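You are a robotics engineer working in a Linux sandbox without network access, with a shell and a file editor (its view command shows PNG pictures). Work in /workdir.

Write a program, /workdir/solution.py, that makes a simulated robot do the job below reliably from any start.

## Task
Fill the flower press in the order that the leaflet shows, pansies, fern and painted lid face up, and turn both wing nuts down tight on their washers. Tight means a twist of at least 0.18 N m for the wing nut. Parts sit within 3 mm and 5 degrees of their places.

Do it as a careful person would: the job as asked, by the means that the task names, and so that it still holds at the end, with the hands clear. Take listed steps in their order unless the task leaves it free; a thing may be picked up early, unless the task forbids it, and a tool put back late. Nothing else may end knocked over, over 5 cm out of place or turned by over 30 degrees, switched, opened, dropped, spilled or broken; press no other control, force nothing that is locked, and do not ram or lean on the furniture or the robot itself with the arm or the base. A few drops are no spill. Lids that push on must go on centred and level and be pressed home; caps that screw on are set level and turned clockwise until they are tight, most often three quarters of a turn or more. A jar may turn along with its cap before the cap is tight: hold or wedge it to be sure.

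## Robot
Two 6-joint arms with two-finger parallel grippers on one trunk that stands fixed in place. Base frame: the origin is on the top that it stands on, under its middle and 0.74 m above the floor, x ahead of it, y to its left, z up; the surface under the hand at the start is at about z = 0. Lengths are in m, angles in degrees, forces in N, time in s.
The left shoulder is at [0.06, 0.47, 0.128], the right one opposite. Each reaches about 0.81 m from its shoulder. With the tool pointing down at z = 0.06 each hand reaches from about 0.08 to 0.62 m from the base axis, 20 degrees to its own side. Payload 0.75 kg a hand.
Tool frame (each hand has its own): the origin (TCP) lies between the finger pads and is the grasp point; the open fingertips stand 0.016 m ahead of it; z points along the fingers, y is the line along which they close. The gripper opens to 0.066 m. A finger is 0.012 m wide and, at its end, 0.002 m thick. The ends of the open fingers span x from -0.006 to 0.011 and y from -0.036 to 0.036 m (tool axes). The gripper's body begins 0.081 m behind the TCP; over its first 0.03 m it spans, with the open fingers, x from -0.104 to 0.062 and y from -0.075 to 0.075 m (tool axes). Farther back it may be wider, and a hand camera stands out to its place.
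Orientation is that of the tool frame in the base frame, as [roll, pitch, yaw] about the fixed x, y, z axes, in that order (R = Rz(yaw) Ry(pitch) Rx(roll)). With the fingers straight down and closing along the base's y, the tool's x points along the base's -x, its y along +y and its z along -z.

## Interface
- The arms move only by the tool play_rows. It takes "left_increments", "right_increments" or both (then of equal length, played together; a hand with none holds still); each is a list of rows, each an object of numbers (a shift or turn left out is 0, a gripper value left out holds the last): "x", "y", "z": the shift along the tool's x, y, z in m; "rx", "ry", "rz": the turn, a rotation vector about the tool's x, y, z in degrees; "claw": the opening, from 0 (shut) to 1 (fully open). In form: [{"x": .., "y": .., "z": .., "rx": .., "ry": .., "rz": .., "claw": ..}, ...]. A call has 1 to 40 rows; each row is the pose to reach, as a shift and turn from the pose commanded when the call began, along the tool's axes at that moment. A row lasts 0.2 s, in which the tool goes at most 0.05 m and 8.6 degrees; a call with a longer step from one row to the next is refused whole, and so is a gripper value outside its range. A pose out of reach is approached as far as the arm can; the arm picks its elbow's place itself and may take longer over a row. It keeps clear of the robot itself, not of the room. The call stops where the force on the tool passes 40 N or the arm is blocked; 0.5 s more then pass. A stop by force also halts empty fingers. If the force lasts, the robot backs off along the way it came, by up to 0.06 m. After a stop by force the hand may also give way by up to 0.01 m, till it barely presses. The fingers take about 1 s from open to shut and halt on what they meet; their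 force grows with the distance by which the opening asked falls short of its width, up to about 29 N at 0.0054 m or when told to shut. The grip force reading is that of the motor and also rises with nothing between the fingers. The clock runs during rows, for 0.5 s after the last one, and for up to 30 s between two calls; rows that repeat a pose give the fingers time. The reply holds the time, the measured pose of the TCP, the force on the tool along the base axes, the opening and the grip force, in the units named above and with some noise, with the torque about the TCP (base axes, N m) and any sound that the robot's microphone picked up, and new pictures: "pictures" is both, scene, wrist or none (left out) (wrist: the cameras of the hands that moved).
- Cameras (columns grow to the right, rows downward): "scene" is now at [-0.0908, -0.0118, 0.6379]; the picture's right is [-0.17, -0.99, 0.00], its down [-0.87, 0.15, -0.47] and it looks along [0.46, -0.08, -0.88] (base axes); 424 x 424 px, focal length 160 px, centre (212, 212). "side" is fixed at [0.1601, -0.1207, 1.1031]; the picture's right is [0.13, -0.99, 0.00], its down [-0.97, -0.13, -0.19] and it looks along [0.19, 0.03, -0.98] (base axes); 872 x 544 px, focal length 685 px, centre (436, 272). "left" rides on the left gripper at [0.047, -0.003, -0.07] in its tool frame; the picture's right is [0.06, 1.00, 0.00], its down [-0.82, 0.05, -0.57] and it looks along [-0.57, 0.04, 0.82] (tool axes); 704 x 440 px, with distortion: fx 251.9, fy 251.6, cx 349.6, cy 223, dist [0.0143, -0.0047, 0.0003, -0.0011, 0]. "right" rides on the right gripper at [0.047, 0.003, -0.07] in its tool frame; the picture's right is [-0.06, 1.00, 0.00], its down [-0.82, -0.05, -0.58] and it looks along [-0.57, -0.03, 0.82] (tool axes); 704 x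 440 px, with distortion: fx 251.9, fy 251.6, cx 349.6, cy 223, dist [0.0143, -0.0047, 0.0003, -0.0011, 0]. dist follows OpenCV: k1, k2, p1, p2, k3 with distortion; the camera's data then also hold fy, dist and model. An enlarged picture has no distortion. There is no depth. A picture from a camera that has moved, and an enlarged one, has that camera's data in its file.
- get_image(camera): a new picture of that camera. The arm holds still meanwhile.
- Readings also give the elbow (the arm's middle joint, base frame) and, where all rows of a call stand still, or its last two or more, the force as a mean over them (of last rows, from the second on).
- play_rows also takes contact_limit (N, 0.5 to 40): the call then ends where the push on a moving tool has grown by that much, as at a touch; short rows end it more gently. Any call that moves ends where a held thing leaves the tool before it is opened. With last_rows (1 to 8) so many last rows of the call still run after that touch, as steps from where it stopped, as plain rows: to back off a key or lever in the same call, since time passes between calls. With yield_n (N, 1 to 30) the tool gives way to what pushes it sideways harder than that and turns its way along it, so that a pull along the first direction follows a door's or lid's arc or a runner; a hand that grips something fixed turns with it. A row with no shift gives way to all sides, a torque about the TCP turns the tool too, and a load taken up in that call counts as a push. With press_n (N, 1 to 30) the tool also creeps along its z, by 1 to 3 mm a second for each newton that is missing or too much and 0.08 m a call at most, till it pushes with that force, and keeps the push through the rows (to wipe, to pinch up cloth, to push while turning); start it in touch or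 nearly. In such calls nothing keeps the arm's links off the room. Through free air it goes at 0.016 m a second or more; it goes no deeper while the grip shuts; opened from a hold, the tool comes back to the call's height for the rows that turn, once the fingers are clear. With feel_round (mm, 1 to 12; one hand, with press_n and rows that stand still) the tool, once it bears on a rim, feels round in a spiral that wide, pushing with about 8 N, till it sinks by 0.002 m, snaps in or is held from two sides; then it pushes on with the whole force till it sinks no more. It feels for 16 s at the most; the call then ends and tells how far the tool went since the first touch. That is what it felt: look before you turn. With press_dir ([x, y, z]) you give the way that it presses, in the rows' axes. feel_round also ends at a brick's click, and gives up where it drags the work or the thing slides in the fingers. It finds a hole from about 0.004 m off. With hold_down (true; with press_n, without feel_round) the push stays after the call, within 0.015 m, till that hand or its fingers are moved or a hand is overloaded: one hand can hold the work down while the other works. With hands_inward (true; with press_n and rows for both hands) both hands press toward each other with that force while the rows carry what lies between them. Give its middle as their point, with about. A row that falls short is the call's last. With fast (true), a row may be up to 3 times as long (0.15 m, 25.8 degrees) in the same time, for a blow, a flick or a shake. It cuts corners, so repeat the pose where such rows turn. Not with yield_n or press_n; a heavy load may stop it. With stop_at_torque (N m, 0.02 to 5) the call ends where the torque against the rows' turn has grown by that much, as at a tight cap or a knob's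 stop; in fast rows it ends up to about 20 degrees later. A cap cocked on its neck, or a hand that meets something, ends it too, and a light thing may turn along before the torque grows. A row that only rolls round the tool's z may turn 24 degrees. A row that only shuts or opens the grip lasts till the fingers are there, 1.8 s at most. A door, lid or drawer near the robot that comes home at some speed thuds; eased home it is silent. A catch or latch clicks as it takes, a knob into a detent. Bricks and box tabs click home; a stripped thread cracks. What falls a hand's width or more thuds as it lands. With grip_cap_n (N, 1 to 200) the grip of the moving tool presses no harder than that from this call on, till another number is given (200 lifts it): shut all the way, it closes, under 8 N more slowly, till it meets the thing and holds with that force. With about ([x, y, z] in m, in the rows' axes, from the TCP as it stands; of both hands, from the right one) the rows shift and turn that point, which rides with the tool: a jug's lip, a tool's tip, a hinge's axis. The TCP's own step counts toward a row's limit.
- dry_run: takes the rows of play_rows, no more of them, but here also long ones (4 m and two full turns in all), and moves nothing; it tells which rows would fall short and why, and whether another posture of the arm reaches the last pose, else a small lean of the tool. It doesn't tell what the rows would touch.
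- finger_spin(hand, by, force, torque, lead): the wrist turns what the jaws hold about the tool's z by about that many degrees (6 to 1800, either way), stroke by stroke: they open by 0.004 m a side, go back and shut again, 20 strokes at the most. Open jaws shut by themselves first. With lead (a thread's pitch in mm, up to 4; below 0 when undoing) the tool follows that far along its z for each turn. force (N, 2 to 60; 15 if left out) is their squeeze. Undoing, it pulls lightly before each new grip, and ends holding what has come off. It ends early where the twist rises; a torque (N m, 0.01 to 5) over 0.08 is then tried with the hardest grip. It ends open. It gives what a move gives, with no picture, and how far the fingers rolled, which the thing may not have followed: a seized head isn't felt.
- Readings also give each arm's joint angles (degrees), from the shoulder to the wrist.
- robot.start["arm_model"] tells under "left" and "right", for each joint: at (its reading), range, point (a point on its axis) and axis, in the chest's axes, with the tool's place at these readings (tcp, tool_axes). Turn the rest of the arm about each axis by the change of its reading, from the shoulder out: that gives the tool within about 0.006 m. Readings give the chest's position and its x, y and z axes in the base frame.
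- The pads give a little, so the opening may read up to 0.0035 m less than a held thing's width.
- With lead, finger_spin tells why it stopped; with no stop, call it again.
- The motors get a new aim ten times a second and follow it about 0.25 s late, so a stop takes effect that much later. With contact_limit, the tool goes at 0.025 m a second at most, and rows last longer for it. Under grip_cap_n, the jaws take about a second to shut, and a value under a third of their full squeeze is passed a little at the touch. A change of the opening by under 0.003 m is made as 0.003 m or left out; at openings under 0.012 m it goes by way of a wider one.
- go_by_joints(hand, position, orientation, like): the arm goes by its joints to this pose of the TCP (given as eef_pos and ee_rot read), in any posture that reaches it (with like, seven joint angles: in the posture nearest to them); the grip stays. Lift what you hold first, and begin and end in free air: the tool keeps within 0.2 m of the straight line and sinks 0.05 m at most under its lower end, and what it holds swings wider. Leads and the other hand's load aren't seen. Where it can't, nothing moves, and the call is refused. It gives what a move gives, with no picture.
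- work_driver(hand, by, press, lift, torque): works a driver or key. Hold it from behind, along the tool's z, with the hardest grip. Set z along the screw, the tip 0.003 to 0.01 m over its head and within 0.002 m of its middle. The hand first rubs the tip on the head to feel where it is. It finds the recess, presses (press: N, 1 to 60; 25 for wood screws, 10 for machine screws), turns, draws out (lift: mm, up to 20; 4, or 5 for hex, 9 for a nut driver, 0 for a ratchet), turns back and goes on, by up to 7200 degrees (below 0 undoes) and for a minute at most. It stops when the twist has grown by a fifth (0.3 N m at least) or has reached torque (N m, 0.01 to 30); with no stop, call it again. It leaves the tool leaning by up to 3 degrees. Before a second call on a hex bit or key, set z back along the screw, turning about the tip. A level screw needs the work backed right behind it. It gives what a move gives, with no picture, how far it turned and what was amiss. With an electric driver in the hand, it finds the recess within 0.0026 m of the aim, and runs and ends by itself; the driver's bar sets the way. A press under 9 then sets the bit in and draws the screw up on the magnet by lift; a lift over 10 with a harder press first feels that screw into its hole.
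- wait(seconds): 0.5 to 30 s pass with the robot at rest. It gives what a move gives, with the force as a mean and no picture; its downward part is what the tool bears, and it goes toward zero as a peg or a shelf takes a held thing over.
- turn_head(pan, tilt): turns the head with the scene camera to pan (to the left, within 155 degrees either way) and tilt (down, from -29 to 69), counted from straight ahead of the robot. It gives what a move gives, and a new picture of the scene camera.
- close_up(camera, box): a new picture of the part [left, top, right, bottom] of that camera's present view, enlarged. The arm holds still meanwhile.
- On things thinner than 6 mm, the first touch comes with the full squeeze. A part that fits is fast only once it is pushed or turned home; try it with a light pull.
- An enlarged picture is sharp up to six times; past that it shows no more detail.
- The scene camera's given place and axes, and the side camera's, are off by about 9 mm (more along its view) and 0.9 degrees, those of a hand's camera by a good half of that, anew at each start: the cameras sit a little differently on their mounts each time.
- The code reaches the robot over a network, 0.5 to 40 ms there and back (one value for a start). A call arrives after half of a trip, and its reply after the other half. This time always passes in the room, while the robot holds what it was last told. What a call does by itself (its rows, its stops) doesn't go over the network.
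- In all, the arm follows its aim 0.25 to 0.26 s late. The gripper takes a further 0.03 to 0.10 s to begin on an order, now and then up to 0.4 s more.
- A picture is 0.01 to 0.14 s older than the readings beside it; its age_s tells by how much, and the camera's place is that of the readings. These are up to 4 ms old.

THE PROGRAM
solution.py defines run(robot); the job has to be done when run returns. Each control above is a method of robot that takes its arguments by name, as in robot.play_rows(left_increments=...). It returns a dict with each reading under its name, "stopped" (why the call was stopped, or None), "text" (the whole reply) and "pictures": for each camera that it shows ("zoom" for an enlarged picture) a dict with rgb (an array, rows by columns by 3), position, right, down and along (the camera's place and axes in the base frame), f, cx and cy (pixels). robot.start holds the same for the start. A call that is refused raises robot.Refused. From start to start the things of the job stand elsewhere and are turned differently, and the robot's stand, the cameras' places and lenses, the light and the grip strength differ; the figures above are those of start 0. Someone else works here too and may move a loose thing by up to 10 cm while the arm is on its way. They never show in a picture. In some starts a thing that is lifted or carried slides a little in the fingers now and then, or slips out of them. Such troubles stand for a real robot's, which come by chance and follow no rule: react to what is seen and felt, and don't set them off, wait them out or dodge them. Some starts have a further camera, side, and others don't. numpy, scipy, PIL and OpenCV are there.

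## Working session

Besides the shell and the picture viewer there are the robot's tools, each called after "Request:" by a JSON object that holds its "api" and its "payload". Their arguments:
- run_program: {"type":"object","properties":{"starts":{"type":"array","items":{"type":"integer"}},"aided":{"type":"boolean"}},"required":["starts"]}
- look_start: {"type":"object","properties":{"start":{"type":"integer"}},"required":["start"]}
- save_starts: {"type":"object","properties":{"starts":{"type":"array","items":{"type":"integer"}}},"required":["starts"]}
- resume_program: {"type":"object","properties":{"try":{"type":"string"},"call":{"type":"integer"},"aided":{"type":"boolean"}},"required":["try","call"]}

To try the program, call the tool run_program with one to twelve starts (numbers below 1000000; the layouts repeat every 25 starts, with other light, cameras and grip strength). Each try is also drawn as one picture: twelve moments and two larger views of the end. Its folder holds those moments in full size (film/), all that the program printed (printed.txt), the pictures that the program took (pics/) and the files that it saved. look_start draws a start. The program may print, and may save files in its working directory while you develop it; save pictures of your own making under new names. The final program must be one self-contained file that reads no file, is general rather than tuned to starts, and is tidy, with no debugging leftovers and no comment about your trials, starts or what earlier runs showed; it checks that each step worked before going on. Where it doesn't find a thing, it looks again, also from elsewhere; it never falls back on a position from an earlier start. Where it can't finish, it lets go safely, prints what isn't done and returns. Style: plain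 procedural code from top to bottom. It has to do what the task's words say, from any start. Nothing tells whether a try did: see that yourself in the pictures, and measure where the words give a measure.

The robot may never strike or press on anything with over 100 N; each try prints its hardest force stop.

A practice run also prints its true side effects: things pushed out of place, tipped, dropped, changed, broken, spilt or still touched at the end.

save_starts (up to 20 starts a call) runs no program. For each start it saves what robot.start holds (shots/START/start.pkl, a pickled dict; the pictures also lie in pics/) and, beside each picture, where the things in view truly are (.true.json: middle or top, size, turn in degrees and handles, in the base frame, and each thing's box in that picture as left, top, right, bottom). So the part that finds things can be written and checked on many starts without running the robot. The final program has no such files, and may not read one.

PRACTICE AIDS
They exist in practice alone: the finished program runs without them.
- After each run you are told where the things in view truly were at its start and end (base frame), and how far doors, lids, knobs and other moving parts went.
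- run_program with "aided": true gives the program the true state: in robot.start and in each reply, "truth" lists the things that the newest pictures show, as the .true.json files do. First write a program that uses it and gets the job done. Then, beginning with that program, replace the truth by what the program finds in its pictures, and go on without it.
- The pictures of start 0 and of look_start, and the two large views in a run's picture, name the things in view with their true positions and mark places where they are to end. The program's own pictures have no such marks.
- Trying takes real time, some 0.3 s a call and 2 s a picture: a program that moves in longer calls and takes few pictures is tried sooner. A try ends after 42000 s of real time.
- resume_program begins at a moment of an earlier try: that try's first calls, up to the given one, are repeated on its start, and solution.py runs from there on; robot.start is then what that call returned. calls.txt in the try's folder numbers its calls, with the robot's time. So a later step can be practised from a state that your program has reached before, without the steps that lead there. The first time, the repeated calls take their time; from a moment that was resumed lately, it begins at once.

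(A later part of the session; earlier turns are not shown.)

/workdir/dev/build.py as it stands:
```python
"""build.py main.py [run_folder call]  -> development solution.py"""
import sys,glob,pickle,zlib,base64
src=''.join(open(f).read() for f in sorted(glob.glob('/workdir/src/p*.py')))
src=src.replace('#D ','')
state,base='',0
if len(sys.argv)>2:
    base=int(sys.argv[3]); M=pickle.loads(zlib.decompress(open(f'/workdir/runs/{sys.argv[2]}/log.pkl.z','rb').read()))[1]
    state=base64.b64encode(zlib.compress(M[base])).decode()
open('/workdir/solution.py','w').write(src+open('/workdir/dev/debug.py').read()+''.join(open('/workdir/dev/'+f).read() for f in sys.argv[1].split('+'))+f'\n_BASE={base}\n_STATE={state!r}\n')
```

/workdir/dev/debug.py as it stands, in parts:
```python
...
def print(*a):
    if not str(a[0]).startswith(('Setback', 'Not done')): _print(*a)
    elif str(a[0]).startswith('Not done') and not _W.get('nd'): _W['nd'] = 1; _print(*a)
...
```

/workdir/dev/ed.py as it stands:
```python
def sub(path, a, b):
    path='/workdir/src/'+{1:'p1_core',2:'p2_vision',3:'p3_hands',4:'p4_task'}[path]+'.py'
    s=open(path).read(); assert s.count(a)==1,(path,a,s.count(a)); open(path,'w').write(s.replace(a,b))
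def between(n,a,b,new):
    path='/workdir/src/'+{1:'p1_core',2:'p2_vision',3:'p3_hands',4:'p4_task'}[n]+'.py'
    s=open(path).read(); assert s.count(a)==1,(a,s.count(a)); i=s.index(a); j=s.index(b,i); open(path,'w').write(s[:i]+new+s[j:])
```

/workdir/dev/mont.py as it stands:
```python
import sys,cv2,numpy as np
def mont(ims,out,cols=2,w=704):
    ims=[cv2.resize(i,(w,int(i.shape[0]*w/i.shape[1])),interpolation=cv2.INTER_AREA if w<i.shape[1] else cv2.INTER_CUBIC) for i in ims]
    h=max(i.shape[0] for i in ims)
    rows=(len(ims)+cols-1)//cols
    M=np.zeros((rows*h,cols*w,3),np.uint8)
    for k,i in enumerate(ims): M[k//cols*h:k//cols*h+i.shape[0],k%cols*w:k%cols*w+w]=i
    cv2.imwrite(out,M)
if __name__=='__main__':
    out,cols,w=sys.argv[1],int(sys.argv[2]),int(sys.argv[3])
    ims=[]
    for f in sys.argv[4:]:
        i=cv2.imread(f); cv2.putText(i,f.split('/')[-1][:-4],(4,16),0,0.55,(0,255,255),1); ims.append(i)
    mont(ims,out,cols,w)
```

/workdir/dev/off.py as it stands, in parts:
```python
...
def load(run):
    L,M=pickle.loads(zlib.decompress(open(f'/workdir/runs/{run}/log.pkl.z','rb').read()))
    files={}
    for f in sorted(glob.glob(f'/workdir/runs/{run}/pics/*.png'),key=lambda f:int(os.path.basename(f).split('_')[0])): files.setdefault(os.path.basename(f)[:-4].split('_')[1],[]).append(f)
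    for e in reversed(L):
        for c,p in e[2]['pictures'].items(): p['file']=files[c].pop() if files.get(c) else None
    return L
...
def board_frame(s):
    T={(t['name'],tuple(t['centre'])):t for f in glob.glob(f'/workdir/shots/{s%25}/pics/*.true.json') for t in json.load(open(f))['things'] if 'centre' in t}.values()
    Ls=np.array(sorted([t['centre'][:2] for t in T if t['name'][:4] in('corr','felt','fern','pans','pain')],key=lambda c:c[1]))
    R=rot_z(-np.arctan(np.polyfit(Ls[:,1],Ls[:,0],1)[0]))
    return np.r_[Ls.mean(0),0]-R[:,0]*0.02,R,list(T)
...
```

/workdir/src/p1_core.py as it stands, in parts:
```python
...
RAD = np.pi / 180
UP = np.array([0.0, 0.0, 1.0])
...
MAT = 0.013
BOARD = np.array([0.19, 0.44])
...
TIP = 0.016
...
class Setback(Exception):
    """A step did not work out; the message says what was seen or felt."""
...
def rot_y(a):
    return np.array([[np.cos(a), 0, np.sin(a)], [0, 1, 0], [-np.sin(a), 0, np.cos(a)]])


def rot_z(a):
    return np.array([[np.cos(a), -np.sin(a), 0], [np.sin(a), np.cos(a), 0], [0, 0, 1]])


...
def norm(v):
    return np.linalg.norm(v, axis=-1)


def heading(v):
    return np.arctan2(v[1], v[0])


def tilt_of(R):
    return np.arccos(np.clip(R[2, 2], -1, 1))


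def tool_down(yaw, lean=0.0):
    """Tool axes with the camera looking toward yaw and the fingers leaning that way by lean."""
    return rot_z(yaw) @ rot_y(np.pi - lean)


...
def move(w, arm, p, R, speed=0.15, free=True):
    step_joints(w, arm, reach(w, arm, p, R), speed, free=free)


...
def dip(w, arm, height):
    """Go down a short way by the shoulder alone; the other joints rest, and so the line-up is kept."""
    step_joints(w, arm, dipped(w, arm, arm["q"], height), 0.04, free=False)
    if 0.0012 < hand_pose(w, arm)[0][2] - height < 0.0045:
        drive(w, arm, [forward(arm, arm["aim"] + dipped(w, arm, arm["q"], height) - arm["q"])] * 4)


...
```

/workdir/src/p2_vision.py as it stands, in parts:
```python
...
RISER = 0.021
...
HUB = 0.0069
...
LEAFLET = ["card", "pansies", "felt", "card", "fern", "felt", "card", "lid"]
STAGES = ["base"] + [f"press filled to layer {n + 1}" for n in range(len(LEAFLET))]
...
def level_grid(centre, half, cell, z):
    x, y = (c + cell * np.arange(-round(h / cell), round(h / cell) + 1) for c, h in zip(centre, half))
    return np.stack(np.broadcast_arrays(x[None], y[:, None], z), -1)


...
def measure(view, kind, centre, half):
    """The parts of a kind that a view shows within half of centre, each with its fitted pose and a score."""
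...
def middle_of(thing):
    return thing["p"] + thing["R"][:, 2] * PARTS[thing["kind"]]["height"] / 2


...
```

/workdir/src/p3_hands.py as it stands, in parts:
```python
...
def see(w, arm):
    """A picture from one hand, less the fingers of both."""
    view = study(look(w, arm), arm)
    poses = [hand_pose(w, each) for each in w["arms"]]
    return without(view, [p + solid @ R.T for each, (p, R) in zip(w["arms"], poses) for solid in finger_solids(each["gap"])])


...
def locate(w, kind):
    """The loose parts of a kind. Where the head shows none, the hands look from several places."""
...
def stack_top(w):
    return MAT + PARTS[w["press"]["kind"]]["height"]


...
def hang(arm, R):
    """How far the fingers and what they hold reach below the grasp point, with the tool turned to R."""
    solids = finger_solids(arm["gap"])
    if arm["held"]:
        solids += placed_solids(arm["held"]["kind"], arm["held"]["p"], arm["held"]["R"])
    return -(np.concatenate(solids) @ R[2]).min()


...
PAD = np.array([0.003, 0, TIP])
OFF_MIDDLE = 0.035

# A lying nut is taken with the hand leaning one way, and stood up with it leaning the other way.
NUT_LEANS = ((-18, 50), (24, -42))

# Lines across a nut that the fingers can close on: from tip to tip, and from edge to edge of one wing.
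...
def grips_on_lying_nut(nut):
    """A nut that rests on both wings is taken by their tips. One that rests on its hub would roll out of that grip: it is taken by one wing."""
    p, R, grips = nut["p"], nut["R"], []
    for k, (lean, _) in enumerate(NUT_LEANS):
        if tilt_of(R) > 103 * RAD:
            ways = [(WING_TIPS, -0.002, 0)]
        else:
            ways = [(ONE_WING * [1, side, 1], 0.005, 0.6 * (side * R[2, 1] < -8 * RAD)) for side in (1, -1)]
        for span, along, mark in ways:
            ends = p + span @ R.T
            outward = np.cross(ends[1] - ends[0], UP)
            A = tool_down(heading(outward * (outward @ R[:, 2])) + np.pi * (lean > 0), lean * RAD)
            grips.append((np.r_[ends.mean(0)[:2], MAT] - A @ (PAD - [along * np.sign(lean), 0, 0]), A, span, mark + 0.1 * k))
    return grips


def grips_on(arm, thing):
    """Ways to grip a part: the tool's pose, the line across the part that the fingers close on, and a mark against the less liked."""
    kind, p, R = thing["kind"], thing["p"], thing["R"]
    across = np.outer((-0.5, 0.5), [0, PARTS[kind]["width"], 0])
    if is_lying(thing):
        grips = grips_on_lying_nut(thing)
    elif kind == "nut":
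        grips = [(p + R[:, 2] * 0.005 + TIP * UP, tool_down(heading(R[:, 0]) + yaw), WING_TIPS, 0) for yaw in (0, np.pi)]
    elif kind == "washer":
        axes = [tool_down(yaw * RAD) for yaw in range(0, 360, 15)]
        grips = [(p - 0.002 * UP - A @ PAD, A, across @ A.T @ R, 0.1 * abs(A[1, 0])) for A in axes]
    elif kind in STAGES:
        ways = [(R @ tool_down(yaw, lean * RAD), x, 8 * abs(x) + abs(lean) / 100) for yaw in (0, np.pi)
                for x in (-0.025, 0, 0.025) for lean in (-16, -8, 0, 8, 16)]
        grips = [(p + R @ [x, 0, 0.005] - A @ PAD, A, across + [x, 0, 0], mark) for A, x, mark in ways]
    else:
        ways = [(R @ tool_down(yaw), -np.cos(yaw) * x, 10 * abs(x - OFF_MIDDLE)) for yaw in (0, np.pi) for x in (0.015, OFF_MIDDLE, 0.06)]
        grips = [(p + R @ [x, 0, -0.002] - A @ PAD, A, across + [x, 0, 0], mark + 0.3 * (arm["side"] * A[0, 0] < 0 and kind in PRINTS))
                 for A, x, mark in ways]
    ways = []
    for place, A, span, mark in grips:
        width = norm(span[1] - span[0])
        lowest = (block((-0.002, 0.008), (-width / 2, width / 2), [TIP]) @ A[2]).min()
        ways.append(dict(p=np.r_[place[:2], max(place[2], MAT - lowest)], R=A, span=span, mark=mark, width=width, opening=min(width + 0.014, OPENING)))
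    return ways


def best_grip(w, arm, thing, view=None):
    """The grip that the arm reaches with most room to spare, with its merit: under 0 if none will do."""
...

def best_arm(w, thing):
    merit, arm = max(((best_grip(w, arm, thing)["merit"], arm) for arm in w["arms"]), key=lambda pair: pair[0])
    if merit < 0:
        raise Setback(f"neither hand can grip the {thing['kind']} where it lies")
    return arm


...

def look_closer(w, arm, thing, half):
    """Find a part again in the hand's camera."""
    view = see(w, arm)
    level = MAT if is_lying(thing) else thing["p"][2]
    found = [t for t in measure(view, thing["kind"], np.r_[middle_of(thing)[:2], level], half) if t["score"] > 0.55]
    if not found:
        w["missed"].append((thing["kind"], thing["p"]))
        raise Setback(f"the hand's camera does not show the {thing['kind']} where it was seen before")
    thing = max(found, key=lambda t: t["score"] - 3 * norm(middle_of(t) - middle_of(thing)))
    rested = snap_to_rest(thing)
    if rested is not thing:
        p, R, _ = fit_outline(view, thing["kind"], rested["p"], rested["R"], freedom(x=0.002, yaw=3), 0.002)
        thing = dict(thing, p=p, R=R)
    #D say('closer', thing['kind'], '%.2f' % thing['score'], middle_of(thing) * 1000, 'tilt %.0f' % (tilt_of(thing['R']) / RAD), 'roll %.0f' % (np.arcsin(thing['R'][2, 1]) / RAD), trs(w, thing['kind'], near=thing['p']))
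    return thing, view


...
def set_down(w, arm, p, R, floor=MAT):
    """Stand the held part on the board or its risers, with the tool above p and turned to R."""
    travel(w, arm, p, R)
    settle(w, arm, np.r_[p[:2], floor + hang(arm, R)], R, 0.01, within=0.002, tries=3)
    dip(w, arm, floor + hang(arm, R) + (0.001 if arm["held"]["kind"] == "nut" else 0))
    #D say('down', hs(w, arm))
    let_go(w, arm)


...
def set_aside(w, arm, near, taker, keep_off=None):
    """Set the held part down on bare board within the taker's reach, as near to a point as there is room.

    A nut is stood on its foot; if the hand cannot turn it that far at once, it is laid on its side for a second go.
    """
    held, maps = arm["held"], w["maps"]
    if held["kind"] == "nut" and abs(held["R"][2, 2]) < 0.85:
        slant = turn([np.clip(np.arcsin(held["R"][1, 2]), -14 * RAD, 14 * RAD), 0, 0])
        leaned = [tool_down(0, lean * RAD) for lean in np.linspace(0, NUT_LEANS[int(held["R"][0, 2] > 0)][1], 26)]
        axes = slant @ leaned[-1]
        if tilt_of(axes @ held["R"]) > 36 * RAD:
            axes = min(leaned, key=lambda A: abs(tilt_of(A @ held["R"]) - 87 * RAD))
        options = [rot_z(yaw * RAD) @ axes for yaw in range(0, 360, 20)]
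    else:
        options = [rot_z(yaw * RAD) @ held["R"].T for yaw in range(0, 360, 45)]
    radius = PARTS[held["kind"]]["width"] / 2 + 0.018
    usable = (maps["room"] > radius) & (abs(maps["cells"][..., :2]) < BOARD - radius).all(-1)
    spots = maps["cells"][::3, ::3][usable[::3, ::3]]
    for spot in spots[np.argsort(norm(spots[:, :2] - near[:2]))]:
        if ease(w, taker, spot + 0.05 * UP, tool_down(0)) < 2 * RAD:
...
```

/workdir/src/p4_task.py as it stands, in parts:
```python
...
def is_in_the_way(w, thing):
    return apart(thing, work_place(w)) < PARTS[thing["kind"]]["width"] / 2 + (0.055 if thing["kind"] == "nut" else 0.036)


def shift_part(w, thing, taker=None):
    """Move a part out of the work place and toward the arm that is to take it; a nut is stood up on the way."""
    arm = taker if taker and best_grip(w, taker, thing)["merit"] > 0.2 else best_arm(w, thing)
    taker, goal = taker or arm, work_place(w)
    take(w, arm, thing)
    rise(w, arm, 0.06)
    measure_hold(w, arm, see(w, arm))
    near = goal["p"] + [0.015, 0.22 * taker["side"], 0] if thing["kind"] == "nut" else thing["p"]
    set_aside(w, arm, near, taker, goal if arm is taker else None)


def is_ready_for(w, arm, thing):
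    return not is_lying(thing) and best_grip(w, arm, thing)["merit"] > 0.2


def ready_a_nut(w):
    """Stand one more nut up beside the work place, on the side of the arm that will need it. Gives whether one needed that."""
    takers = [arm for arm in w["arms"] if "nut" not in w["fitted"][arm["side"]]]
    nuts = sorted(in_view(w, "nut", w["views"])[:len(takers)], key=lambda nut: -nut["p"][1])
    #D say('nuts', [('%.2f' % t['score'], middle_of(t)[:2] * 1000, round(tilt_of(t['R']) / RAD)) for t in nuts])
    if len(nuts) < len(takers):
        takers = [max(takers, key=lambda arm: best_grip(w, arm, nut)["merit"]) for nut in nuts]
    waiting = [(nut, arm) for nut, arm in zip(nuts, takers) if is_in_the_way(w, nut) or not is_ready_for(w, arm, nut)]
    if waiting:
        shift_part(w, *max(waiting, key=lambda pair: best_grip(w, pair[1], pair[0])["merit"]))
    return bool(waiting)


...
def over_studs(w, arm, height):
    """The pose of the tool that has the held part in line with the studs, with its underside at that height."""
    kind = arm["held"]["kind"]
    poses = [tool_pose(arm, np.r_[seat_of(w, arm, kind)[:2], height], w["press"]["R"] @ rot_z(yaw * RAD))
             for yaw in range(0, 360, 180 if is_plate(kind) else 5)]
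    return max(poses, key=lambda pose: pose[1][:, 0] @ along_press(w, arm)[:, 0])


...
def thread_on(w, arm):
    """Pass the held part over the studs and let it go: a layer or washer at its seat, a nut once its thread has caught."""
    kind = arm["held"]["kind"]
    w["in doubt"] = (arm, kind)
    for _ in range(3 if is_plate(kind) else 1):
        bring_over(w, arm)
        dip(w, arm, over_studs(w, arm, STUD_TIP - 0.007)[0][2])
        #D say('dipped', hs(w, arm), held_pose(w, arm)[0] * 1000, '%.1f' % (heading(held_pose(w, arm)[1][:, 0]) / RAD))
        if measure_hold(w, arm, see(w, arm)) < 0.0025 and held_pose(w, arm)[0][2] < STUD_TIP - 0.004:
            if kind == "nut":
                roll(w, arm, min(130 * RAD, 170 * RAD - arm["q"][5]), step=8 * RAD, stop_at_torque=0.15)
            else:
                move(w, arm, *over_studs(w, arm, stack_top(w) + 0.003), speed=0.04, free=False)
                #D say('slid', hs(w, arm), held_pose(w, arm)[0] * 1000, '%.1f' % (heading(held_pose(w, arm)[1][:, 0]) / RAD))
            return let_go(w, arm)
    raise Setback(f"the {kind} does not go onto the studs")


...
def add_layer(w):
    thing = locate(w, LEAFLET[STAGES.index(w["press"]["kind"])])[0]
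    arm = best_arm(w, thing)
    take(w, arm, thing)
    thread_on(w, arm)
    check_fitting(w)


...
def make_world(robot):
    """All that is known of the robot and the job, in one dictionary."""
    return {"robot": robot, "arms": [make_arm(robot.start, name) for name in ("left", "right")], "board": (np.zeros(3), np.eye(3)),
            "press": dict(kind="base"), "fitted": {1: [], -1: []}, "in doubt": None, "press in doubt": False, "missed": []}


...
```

```bash
cd /workdir; grep -v "^.* first\|settled [0-9]" runs/030_start6/dbg.txt | sed 's/array//g; s/ T\[[^]]*\]//' | cut -c1-200
```

```text
[44] press ['0.95'] [116.4  10.5  13. ] 116.7 | [112.   12.1  50. ] y117 t0
[46] nuts [('0.90', ([-138.2,   74.9]), 90), ('0.86', ([-166.3, -108.8]), 90)] | [-139.4   76.5   20. ] y11 t90 [-167.1 -105.2   20. ] y169 t90
[50] closer nut 0.91 [-138.9   77.1   19.8] tilt 90 roll 14 | [-139.4   76.5   20. ] y11 t90
[55] closer nut 0.95 [-138.8   76.8   19.8] tilt 91 roll 1 | [-139.4   76.5   20. ] y11 t90
[60] gripped r p[-119.4   68.4   29.3] yaw-52.0 z[-10.4  13.9] gap8.6 gf16.9 F[-1.4 -2.7  0.5] miss [ 1.2 -0.1  0.4] merit 0.0
[63] hold 0.67 moved 1.6 [22.5 -5.1 16.7] z [-49.2 -23.8] at [-138.6   86.4   46.5] tilt [ 12.9 -55.8] | [-137.4   76.5   45. ] y13 t100
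[69] unsettled [0.1 0.2] [-0.1 -0.1  0. ]
[70] down r p[-140.1  329.2   42.7] yaw136.5 z[-14.2  42.5] gap8.4 gf16.5 F[-2.  -2.2  3.5]
[76] nuts [('0.77', ([-128.3,  331.6]), 0), ('0.82', ([-164.4, -108.8]), 90)] | [-129.   331.4   23. ] y-165 t0 [-165.1 -105.3   20. ] y169 t90
[80] closer nut 0.83 [-164.5 -105.1   19.9] tilt 90 roll 21 | [-165.1 -105.3   20. ] y169 t90
[85] closer nut 0.87 [-164.7 -105.2   19.8] tilt 90 roll 18 | [-165.1 -105.3   20. ] y169 t90
[90] gripped r p[-178.3  -90.3   29.3] yaw106.8 z[  5.  -17.2] gap8.6 gf13.9 F[-0.5 -0.4  0.4] miss [-0.1  0.5  0.5] merit 0.0
[93] hold 0.68 moved 1.7 [22.6 -4.6 16.1] z [-47.3 -25.2] at [-166.  -112.8   52.9] tilt [ 9.7 56.3] | [-164.1 -104.3   52. ] y169 t89
[99] down r p[-118.4  -59.9   42.7] yaw15.8 z[43.8 -8.9] gap8.6 gf14.1 F[-0.7 -2.6  3.6]
[105] nuts [('0.78', ([-128.6,  331.5]), 0), ('0.78', ([-119.4,  -73.2]), 0)] | [-129.   331.4   23. ] y-165 t0 [-119.8  -70.7   23. ] y100 t0
[109] closer nut 0.75 [-128.5  331.8   22.9] tilt 0 roll 0 | [-129.   331.4   23. ] y-165 t0
[120] down l p[-147.3  185.1   36.9] yaw51.1 z[25.8 31.3] gap34.8 gf12.9 F[-0.9  3.3  1.9]
[129] closer nut 0.79 [-119.9  -71.    22.9] tilt 0 roll 0 | [-119.8  -70.7   23. ] y100 t0
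[136] down r p[-118.9 -257.5   38.1] yaw137.5 z[-29.2  27.8] gap34.8 gf12.5 F[-5.5 -0.1  1.2]
[143] nuts [('0.89', ([-145.5,  184. ]), 115), ('0.79', ([-119.5, -258.5]), 115)] | [-146.4  185.6   19. ] y-40 t118 [-120.5 -255.7   19. ] y-134 t118
[147] closer nut 0.84 [-145.7  185.8   18.9] tilt 116 roll 4 | [-146.4  185.6   19. ] y-40 t118
[152] closer nut 0.85 [-145.6  185.8   18.8] tilt 116 roll 4 | [-146.4  185.6   19. ] y-40 t118
[157] gripped l p[-152.   178.5   29. ] yaw-130.1 z[11.5 14.2] gap35.0 gf11.8 F[ 0.6 -2.1 -0.4] miss [0.3 0.8 0.2] merit 0.0
[160] hold 0.98 moved 0.8 [15.8 -0.  10.9] z [-56.2   0.3] at [-140.1  192.8   53. ] tilt [-32.  -38.1] | [-146.4  185.6   48. ] y-40 t118
[164] down l p[-140.2  332.9   36. ] yaw179.9 z[-13.6  -0.6] gap34.8 gf12.7 F[-1.7  3.5  2.5]
[172] nuts [('0.85', ([-138.5,  334.5]), 90), ('0.81', ([-119.5, -258.6]), 115)] | [-139.   334.5   20. ] y-90 t90 [-120.5 -255.7   19. ] y-134 t118
[177] closer nut 0.88 [-138.3  334.7   19.8] tilt 90 roll 17 | [-139.   334.5   20. ] y-90 t90
[182] closer nut 0.91 [-138.3  334.7   19.7] tilt 91 roll 17 | [-139.   334.5   20. ] y-90 t90
[187] gripped l p[-148.9  318.8   29.2] yaw-152.4 z[15.8  8.4] gap8.6 gf19.0 F[-0.6 -1.1  0.2] miss [1.  0.1 0.4] merit 0.0
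[190] hold 0.63 moved 0.9 [21.4 -4.8 15.7] z [-47.1 -24.8] at [-129.9  334.8   52.5] tilt [-57.   -1.9] | [-140.   334.5   52. ] y-88 t90
[194] down l p[-100.3  291.2   41.1] yaw-44.1 z[ 14.3 -42.6] gap8.6 gf18.9 F[-1.6  5.2  3.8]
[201] nuts [('0.79', ([-110.3,  285. ]), 0), ('0.80', ([-119.5, -258.5]), 115)] | [-111.5  285.2   23. ] y38 t0 [-120.5 -255.7   19. ] y-134 t118
[205] closer nut 0.81 [-120.3 -255.4   19. ] tilt 115 roll 4 | [-120.5 -255.7   19. ] y-134 t118
[210] closer nut 0.87 [-120.5 -255.3   18.8] tilt 116 roll -1 | [-120.5 -255.7   19. ] y-134 t118
[215] gripped r p[-112.3 -262.4   29.4] yaw-44.3 z[-12.9  12.2] gap35.0 gf11.8 F[1.  1.2 0.4] miss [0.6 0.3 0.5] merit 0.0
[218] hold 1.00 moved 1.0 [17.1 -0.2 11.4] z [-56.2   0.8] at [-125.3 -248.3   55.8] tilt [ 36.6 -34.3] | [-119.5 -254.7   51. ] y-133 t117
[223] down r p[-143.1 -107.6   36.3] yaw-179.9 z[-13.8   0.3] gap34.8 gf12.9 F[-1.7 -1.7  3.3]
[231] nuts [('0.78', ([-110.3,  285. ]), 0), ('0.84', ([-138.7, -112.9]), 90)] | [-111.5  285.2   23. ] y38 t0 [-139.2 -110.5   20. ] y91 t90
[236] closer nut 0.85 [-139.3 -110.2   19.8] tilt 90 roll -21 | [-139.2 -110.5   20. ] y91 t90
[241] closer nut 0.82 [-139.4 -110.4   19.8] tilt 90 roll -22 | [-139.2 -110.5   20. ] y91 t90
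[245] gripped r p[-150.9  -95.    29.5] yaw154.8 z[16.  -7.4] gap8.6 gf20.9 F[0.3 2.2 0.2] miss [0.8 0.2 0.7] merit 0.0
[248] hold 0.66 moved 1.6 [21.4  4.8 15.9] z [-46.8  25.2] at [-130.5 -110.3   51.5] tilt [-56.9  -1.2] | [-140.2 -110.5   50. ] y91 t90
[252] down r p[-116.1  -50.8   41.2] yaw144.6 z[-44.    6.7] gap8.6 gf20.4 F[-4.3 -4.5  5.1]
[260] nuts [('0.80', ([-110.4,  284.9]), 0), ('0.76', ([-116.9,  -63.7]), 0)] | [-111.5  285.2   23. ] y38 t0 [-117.7  -61.7   23. ] y62 t0
[264] closer nut 0.78 [-110.5  285.3   22.9] tilt 0 roll 0 | [-111.5  285.2   23. ] y38 t0
[271] down l p[-153.1  148.    37.2] yaw16.4 z[39.  10.7] gap34.8 gf12.3 F[-0.2 -0.1  3. ]
[280] closer nut 0.82 [-117.4  -61.1   22.9] tilt 0 roll 0 | [-117.7  -61.7   23. ] y62 t0
[287] down r p[-129.4 -220.4   37.3] yaw102.7 z[-8.  39.6] gap34.8 gf12.2 F[-4.7  0.3  2.2]
[294] nuts [('0.90', ([-152.5,  146.3]), 115), ('0.79', ([-128.1, -221.7]), 115)] | [-152.7  147.6   19. ] y103 t118 [-129.2 -218.6   19. ] y-169 t118
[299] closer nut 0.81 [-152.8  147.8   19. ] tilt 115 roll 5 | [-152.7  147.6   19. ] y103 t118
[304] closer nut 0.86 [-152.5  147.9   18.8] tilt 116 roll 0 | [-152.7  147.6   19. ] y103 t118
[309] gripped l p[-161.4  145.7   29.1] yaw-166.9 z[17.6  3.9] gap35.0 gf11.8 F[-0.4 -1.8  1. ] miss [1.4 0.2 0.2] merit 0.0
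[312] hold 0.98 moved 1.0 [15.3 -0.  10.5] z [-56.2   0.6] at [-145.   150.9   48.2] tilt [-48.5 -11.4] | [-153.7  148.6   44. ] y103 t118
[316] down l p[-140.   331.6   35.6] yaw179.7 z[-13.7  -0.5] gap34.8 gf12.5 F[-3.1  3.4  2.6]
[324] nuts [('0.89', ([-142.5,  331.3]), 115), ('0.76', ([-128.6, -222.4]), 115)] | [-143.   330.5   19. ] y90 t118 [-129.2 -218.6   19. ] y-169 t118
[329] closer nut 0.81 [-142.7  331.5   18.9] tilt 116 roll -3 | [-143.   330.5   19. ] y90 t118
[334] closer nut 0.85 [-142.5  331.5   18.8] tilt 116 roll -1 | [-143.   330.5   19. ] y90 t118
[338] gripped l p[-152.1  330.7   29.2] yaw-179.8 z[17.9 -0.1] gap35.0 gf11.5 F[-0.1  2.3 -0.2] miss [ 1.  -0.8  0.4] merit 0.0
[341] hold 0.99 moved 1.0 [15.8 -0.1 10.8] z [-56.1   0.7] at [-134.2  331.1   55.4] tilt [-49.8  -1.1] | [-143.   330.5   51. ] y91 t118
[346] down l p[-97.1 381.3  36.1] yaw20.1 z[13.4  4.3] gap34.8 gf13.2 F[-1.6  2.8  3.1]
[353] nuts [('0.75', ([-95.8, 381.3]), 115), ('0.76', ([-128.3, -221.7]), 115)] | [-96.6 381.1  19. ] y-68 t118 [-129.2 -218.6   19. ] y-169 t118
[357] closer nut 0.83 [-96.  381.4  18.9] tilt 116 roll 3 | [-96.6 381.1  19. ] y-68 t118
[362] closer nut 0.87 [-96.1 381.5  18.8] tilt 116 roll -1 | [-96.6 381.1  19. ] y-68 t118
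[368] gripped l p[-86.1 385.   29.2] yaw22.5 z[-16.6  -6.9] gap35.0 gf11.7 F[ 1.7 -1.4  0.5] miss [ 0.2 -0.5  0.4] merit 0.0
[371] hold 0.98 moved 1.0 [16.5  0.2 11.1] z [-56.2  -0.2] at [-104.2  378.4   53.1] tilt [46.1 18.9] | [-96.6 381.1  48. ] y-69 t118
[376] down l p[-140.   328.8   36. ] yaw-159.9 z[-12.7  -5.1] gap34.8 gf12.7 F[-0.8  2.1  3.3]
```

```bash
cd /workdir; cat > /tmp/e3.py <<'EOF'
import sys; sys.path.insert(0,'/workdir/dev')
from ed import *
# laying a nut: no gap, nearly flat
sub(3,'87 * RAD))','89 * RAD))')
sub(3,'''    dip(w, arm, floor + hang(arm, R) + (0.001 if arm["held"]["kind"] == "nut" else 0))''',
'''    standing_up = arm["held"]["kind"] == "nut" and tilt_of(R @ arm["held"]["R"]) < 45 * RAD
    dip(w, arm, floor + hang(arm, R) + (0.001 if standing_up else -0.0005))''')
# plates that do not lie at rest: a deeper grip
sub(3,'''        ways = [(R @ tool_down(yaw), -np.cos(yaw) * x, 10 * abs(x - OFF_MIDDLE)) for yaw in (0, np.pi) for x in (0.015, OFF_MIDDLE, 0.06)]
        grips = [(p + R @ [x, 0, -0.002] - A @ PAD,''','''        depth = 0.002 if tilt_of(R) < 0.1 * RAD else 0.007
        ways = [(R @ tool_down(yaw), -np.cos(yaw) * x, 10 * abs(x - OFF_MIDDLE)) for yaw in (0, np.pi) for x in (0.015, OFF_MIDDLE, 0.06)]
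        grips = [(p + R @ [x, 0, -depth] - A @ PAD,''')
between(3,'def look_closer','    rested = snap_to_rest','''def look_closer(w, arm, thing, half):
    """Find a part again in the hand's camera."""
    view, found = see(w, arm), []
    for level in [MAT] if thing["kind"] == "nut" else [thing["p"][2], MAT, RISER, RISER + 0.008]:
        if not any(t["score"] > 0.85 for t in found):
            found += [t for t in measure(view, thing["kind"], np.r_[middle_of(thing)[:2], level], half) if t["score"] > 0.55]
    if not found:
        w["missed"].append((thing["kind"], thing["p"]))
        raise Setback(f"the hand's camera does not show the {thing['kind']} where it was seen before")
    thing = max(found, key=lambda t: t["score"] - 3 * norm(middle_of(t) - middle_of(thing)))
''')
sub(4,'''                move(w, arm, *over_studs(w, arm, stack_top(w) + 0.003), speed=0.04, free=False)''',
'''                p, R = over_studs(w, arm, stack_top(w) + 0.003)
                move(w, arm, np.r_[p[:2], max(p[2], stack_top(w) + 0.001 + TIP)], R, speed=0.04, free=False)''')
sub(4,'''    thing = locate(w, LEAFLET[STAGES.index(w["press"]["kind"])])[0]
''','''    found = locate(w, LEAFLET[STAGES.index(w["press"]["kind"])])
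    thing = max(found, key=lambda thing: thing["score"] + 0.5 * min(max(best_grip(w, arm, thing)["merit"] for arm in w["arms"]), 0.6))
''')
EOF
python3 /tmp/e3.py; python3 - <<'EOF'
import json,glob
for s in range(25):
    T={(t['name'],tuple(t['centre'])):t for f in glob.glob(f'/workdir/shots/{s}/pics/*.true.json') for t in json.load(open(f))['things'] if 'centre' in t}.values()
    print(s,[(t['name'][:14],t['centre']) for t in T if not any(k in t['name'] for k in ('corr','felt','fern','pans','pain','wash','nut','press'))])
EOF
```

```text
0 []
1 []
2 [('red cloth weig', [0.663, 0.238, 0.05])]
3 [('red cloth weig', [0.663, 0.238, 0.05])]
4 [('red cloth weig', [0.663, 0.238, 0.05])]
5 [('red cloth weig', [0.663, 0.238, 0.05])]
6 [('red cloth weig', [0.663, 0.238, 0.05])]
7 [('red cloth weig', [0.663, 0.238, 0.05])]
8 [('red cloth weig', [0.663, 0.338, 0.05])]
9 [('yellow baby t-', [0.709, -0.363, 0.036])]
10 [('red cloth weig', [0.663, 0.238, 0.05])]
11 [('red cloth weig', [0.663, 0.238, 0.05])]
12 []
13 [('red cloth weig', [0.663, 0.238, 0.05])]
14 [('red cloth weig', [0.663, 0.238, 0.05])]
15 [('red cloth weig', [0.663, 0.238, 0.05])]
16 [('red cloth weig', [0.663, 0.238, 0.05])]
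17 [('red cloth weig', [0.663, 0.238, 0.05])]
18 [('yellow baby t-', [0.709, -0.463, 0.036]), ('shallow basket', [0.705, -0.46, 0.03])]
19 [('red cloth weig', [0.663, 0.338, 0.05])]
20 [('red cloth weig', [0.663, 0.238, 0.05]), ('folded baby t-', [0.696, 0.238, 0.03])]
21 [('red cloth weig', [0.663, 0.238, 0.05])]
22 [('red cloth weig', [0.663, 0.238, 0.05]), ('folded baby t-', [0.696, 0.238, 0.03])]
23 [('red cloth weig', [0.663, 0.338, 0.05])]
24 [('red cloth weig', [0.663, 0.238, 0.05])]
```

```bash
cd /workdir; cat > dev/t30.py <<'EOF'
exec(open('dev/off.py').read())
class Rb: pass
def world(s):
    r=Rb(); r.start=pickle.load(open(f'/workdir/shots/{s}/start.pkl','rb')); w=make_world(r)
    o,R,T=board_frame(s); w['board']=(o,R); things=[]
    for t in T:
        k={'corr':'card','felt':'felt','fern':'fern','pans':'pansies','pain':'lid','thic':'washer','wing':'nut'}.get(t['name'][:4]) or ('base' if 'press base' in t['name'] else None)
        if k: things.append((k,R.T@(np.array(t['centre'])-o),t['yaw']*RAD-heading(R[:,0]),t['tilt']))
    cells=level_grid((0,0),BOARD+0.01,0.003,MAT); taken=np.zeros(cells.shape[:2],bool)
    for k,p,y,t in things:
        d=(cells-p)@rot_z(y)
        h={'nut':(0.018,0.012),'washer':(0.014,0.014)}.get(k,(0.098,0.03))
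        taken|=(abs(d[...,0])<h[0])&(abs(d[...,1])<h[1])
        if k=='base': w['press'].update(p=np.r_[p[:2],MAT],R=rot_z(y%np.pi))
    w['maps']=dict(cells=cells,room=ndimage.distance_transform_edt(~taken)*0.003,tops=cells[::2,::2][taken[::2,::2]]+0.02*UP)
    v=dict(rgb=np.zeros((50,50,3),np.uint8),focal=np.array([20.,20]),centre=np.array([25.,25]),p=np.array([0,0,1.]),R=rot_y(np.pi),seen=np.ones((50,50),bool),colours=dict(mat=np.ones((50,50))))
    w['views']=[v,v]
    return w,things
def lying(c,yaw,pitch,roll):
    R=rot_z(yaw)@rot_y(pitch*RAD)@rot_z(roll*RAD)
    return dict(kind='nut',p=np.r_[c[:2],MAT+(HUB if pitch==90 else 0.0102)]-np.r_[R[:2,2]*0.01,0],R=R)
if __name__=='__main__':
  rng=np.random.default_rng(0); bad=0;n=0
  for s in range(25):
    w,things=world(s); out=[]
    for k,p,y,t in things:
        if k=='nut':
            m=[max(best_grip(w,a,lying(p,y+f,pi,ro))['merit'] for a in w['arms']) for f in (np.pi/2,-np.pi/2) for pi,ro in ((90,-17),(90,17),(117,0))]
            out.append('%s %s'%(p[:2]*1000,np.array(m)))
    base=max(best_grip(w,a,w['press'])['merit'] for a in w['arms'])
    print(s,'base %.1f'%base,*out)
EOF
python3 dev/t30.py
```

```text
0 base 1.5 [-121.1  -47.8] [1.3 1.3 1.1 1.4 0.8 1.4] [-127.1 -117.8] [1.3 1.3 1.5 0.6 0.8 0.1]
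1 base 1.5 [-140. -206.] [1.3 1.3 1.5 1.3 1.4 0.9] [-129.   79.] [1.3 1.2 1.5 0.8 0.5 1.1]
2 base 1.5 [-91.5   7.8] [1.3 1.1 1.5 1.3 1.4 1.4] [-132.3 -149.2] [1.3 1.4 1.4 1.2 1.3 1.4]
3 base 1.2 [-124.   287.2] [0.3 0.8 1.4 1.3 0.5 0.1] [-162.3   98.3] [1.3 1.4 1.4 1.4 1.3 1.5]
4 base 1.5 [-160.2    2.4] [1.3 1.3 1.4 0.9 1.4 1.5] [-147.5  135.3] [1.4 1.3 1.4 1.3 1.3 1.5]
5 base 1.5 [-151.3   62.5] [1.4 1.3 1.4 1.3 1.4 1.5] [-166.1  -87.7] [1.3 1.4 1.5 1.3 1.2 1.4]
6 base 1.5 [-139.4   76.5] [1.  1.4 1.3 1.3 1.3 1.5] [-167.1 -105.2] [1.3 1.4 1.4 1.3 1.4 1.5]
7 base 1.5 [-158.5   -5.5] [1.2 1.4 1.5 1.3 1.4 1.4] [-132.9  142.6] [1.4 1.4 1.5 1.  1.2 1.5]
8 base 1.2 [-105.9  -17.9] [1.4 1.2 1.3 1.3 1.2 1.4] [-141.9 -242.6] [1.3 1.4 1.3 0.8 1.3 1.4]
9 base 1.5 [-149.   -69.8] [1.3 1.3 1.5 1.3 0.5 1.5] [-117.4 -330.2] [0.1 0.2 0.1 1.3 1.3 1. ]
10 base 1.5 [-132.4  -85.8] [1.3 1.3 1.3 1.3 0.5 0.2] [-117.8  129.1] [0.1 0.1 0.1 1.2 1.3 1.5]
11 base 1.5 [-150.1  -34.7] [1.3 0.8 1.5 1.3 1.3 1.5] [-154.1  114.4] [1.3 1.2 1.4 1.3 1.4 1.5]
12 base 1.5 [-153.4 -185.5] [1.3 1.3 1.5 1.4 1.2 1.4] [-126.6   94.4] [0.  0.1 1.4 1.4 1.3 1.5]
13 base 1.5 [-129.2  -64.8] [1.3 1.4 1.3 0.4 0.8 0.1] [-149.3 -123.8] [1.4 0.7 0.6 1.4 1.3 1.3]
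14 base 1.5 [-139.6 -135.3] [0.6 1.3 0.6 1.4 1.4 1.4] [-102.6 -198. ] [0.1 0.1 0.1 1.  1.3 1.5]
15 base 1.5 [-148.   169.5] [1.4 1.4 1.5 1.3 1.3 1.3] [-65.3  60.2] [0.3 0.1 0.1 1.4 1.3 1.3]
16 base 1.5 [-108.  -117.1] [0.1 0.1 0.1 1.1 1.3 1.5] [-114.8  150.2] [1.4 0.6 0.2 0.5 1.3 0.1]
17 base 1.5 [-152.5   21.4] [1.4 1.4 1.4 0.1 0.1 1.5] [-131.4  269.8] [1.4 1.3 1.5 0.5 1.4 1.1]
18 base 1.5 [-96.6 -44.5] [1.3 1.3 1.5 0.4 1.1 0.5] [-127.2   32.6] [1.3 1.3 1.5 1.2 1.3 1.1]
19 base 1.5 [-127.8  -30.4] [1.3 1.3 1.2 1.3 1.3 1.5] [-135.9 -218.3] [1.4 1.3 1.5 1.3 0.8 0.6]
20 base 1.5 [-120.6  252.5] [1.2 0.5 0.1 1.3 1.3 1.5] [-163.9 -104.3] [1.4 1.4 1.5 0.7 1.3 1.4]
21 base 1.5 [-142.9 -125.8] [1.3 1.4 1.5 1.3 1.3 1.4] [-125.8  143.9] [1.3 1.3 1.5 0.5 1.3 0.1]
22 base 1.5 [-162.1  -73.5] [1.3 0.8 1.5 1.3 1.3 1.4] [-128.6   89.4] [0.6 1.4 0.1 1.4 1.4 1.4]
23 base 1.5 [-97.4  55.6] [0.5 1.1 0.1 1.4 1.4 1.5] [-122.1 -153.4] [0.5 1.3 0.7 1.4 0.5 0.2]
24 base 1.5 [-117.4   44.2] [1.3 1.3 1.4 1.2 0.5 0.1] [-127.2  -17. ] [1.3 1.3 1.4 1.3 0.4 0.1]
```

```bash
cd /workdir; cat > /tmp/e4.py <<'EOF'
import sys; sys.path.insert(0,'/workdir/dev')
from ed import *
sub(3,'''# A lying nut is taken with the hand leaning one way, and stood up with it leaning the other way.
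NUT_LEANS = ((-18, 50), (24, -42))
''','''# A lying nut is taken with the hand leaning one way (upright where there is no room), and stood up with it leaning the other way.
TAKING_LEANS = {-18: 0, 24: 0.1, -2: 0.8, 2: 0.8}
STANDING_LEANS = (50, -42)
''')
sub(3,'''    for k, (lean, _) in enumerate(NUT_LEANS):
''','''    for lean, dislike in TAKING_LEANS.items():
''')
sub(3,'''            grips.append((np.r_[ends.mean(0)[:2], MAT] - A @ (PAD - [along * np.sign(lean), 0, 0]), A, span, mark + 0.1 * k))
''','''            pad = PAD - [np.sign(lean) * (along + 0.003 * (abs(lean) < 10)), 0, 0]
            grips.append((np.r_[ends.mean(0)[:2], MAT] - A @ pad, A, span, min(mark + dislike, 0.9)))
''')
sub(3,'NUT_LEANS[int(held["R"][0, 2] > 0)][1]','STANDING_LEANS[int(held["R"][0, 2] > 0)]')
sub(4,'''if is_in_the_way(w, nut) or not is_ready_for(w, arm, nut)]''','''
               if is_in_the_way(w, nut) or (not is_ready_for(w, arm, nut) and ease_of_taking(w, nut) > 0.35)]''')
sub(4,'''for nut, arm in zip(nuts, takers) \n''','''for nut, arm in zip(nuts, takers)\n''')
sub(3,'''def best_arm(w, thing):
''','''def ease_of_taking(w, thing):
    return max(best_grip(w, arm, thing)["merit"] for arm in w["arms"])


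def best_arm(w, thing):
''')
sub(4,'''min(max(best_grip(w, arm, thing)["merit"] for arm in w["arms"]), 0.6))''','''min(ease_of_taking(w, thing), 0.6))''')
sub(4,'''best_grip(w, taker, thing)["merit"] > 0.2 else''','''best_grip(w, taker, thing)["merit"] > 0.35 else''')
EOF
python3 /tmp/e4.py; python3 dev/t30.py | sed -n '10,18p'; python3 dev/build.py m0.py; python3 -c "import solution"
```

```text
9 base 1.5 [-149.   -69.8] [1.3 1.3 1.5 1.3 0.5 1.5] [-117.4 -330.2] [0.2 0.2 0.2 1.3 1.3 1. ]
10 base 1.5 [-132.4  -85.8] [1.3 1.3 1.3 1.3 0.5 0.2] [-117.8  129.1] [0.2 0.2 0.2 1.2 1.3 1.5]
11 base 1.5 [-150.1  -34.7] [1.3 0.8 1.5 1.3 1.3 1.5] [-154.1  114.4] [1.3 1.2 1.4 1.3 1.4 1.5]
12 base 1.5 [-153.4 -185.5] [1.3 1.3 1.5 1.4 1.2 1.4] [-126.6   94.4] [0.2 0.2 1.4 1.4 1.3 1.5]
13 base 1.5 [-129.2  -64.8] [1.3 1.4 1.3 0.4 0.8 0.2] [-149.3 -123.8] [1.4 0.7 0.6 1.4 1.3 1.3]
14 base 1.5 [-139.6 -135.3] [0.6 1.3 0.6 1.4 1.4 1.4] [-102.6 -198. ] [0.2 0.2 0.2 1.  1.3 1.5]
15 base 1.5 [-148.   169.5] [1.4 1.4 1.5 1.3 1.3 1.3] [-65.3  60.2] [0.3 0.2 0.2 1.4 1.3 1.3]
16 base 1.5 [-108.  -117.1] [0.2 0.2 0.2 1.1 1.3 1.5] [-114.8  150.2] [1.4 0.6 0.2 0.5 1.3 0.2]
17 base 1.5 [-152.5   21.4] [1.4 1.4 1.4 0.2 0.2 1.5] [-131.4  269.8] [1.4 1.3 1.5 0.5 1.4 1.1]
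```

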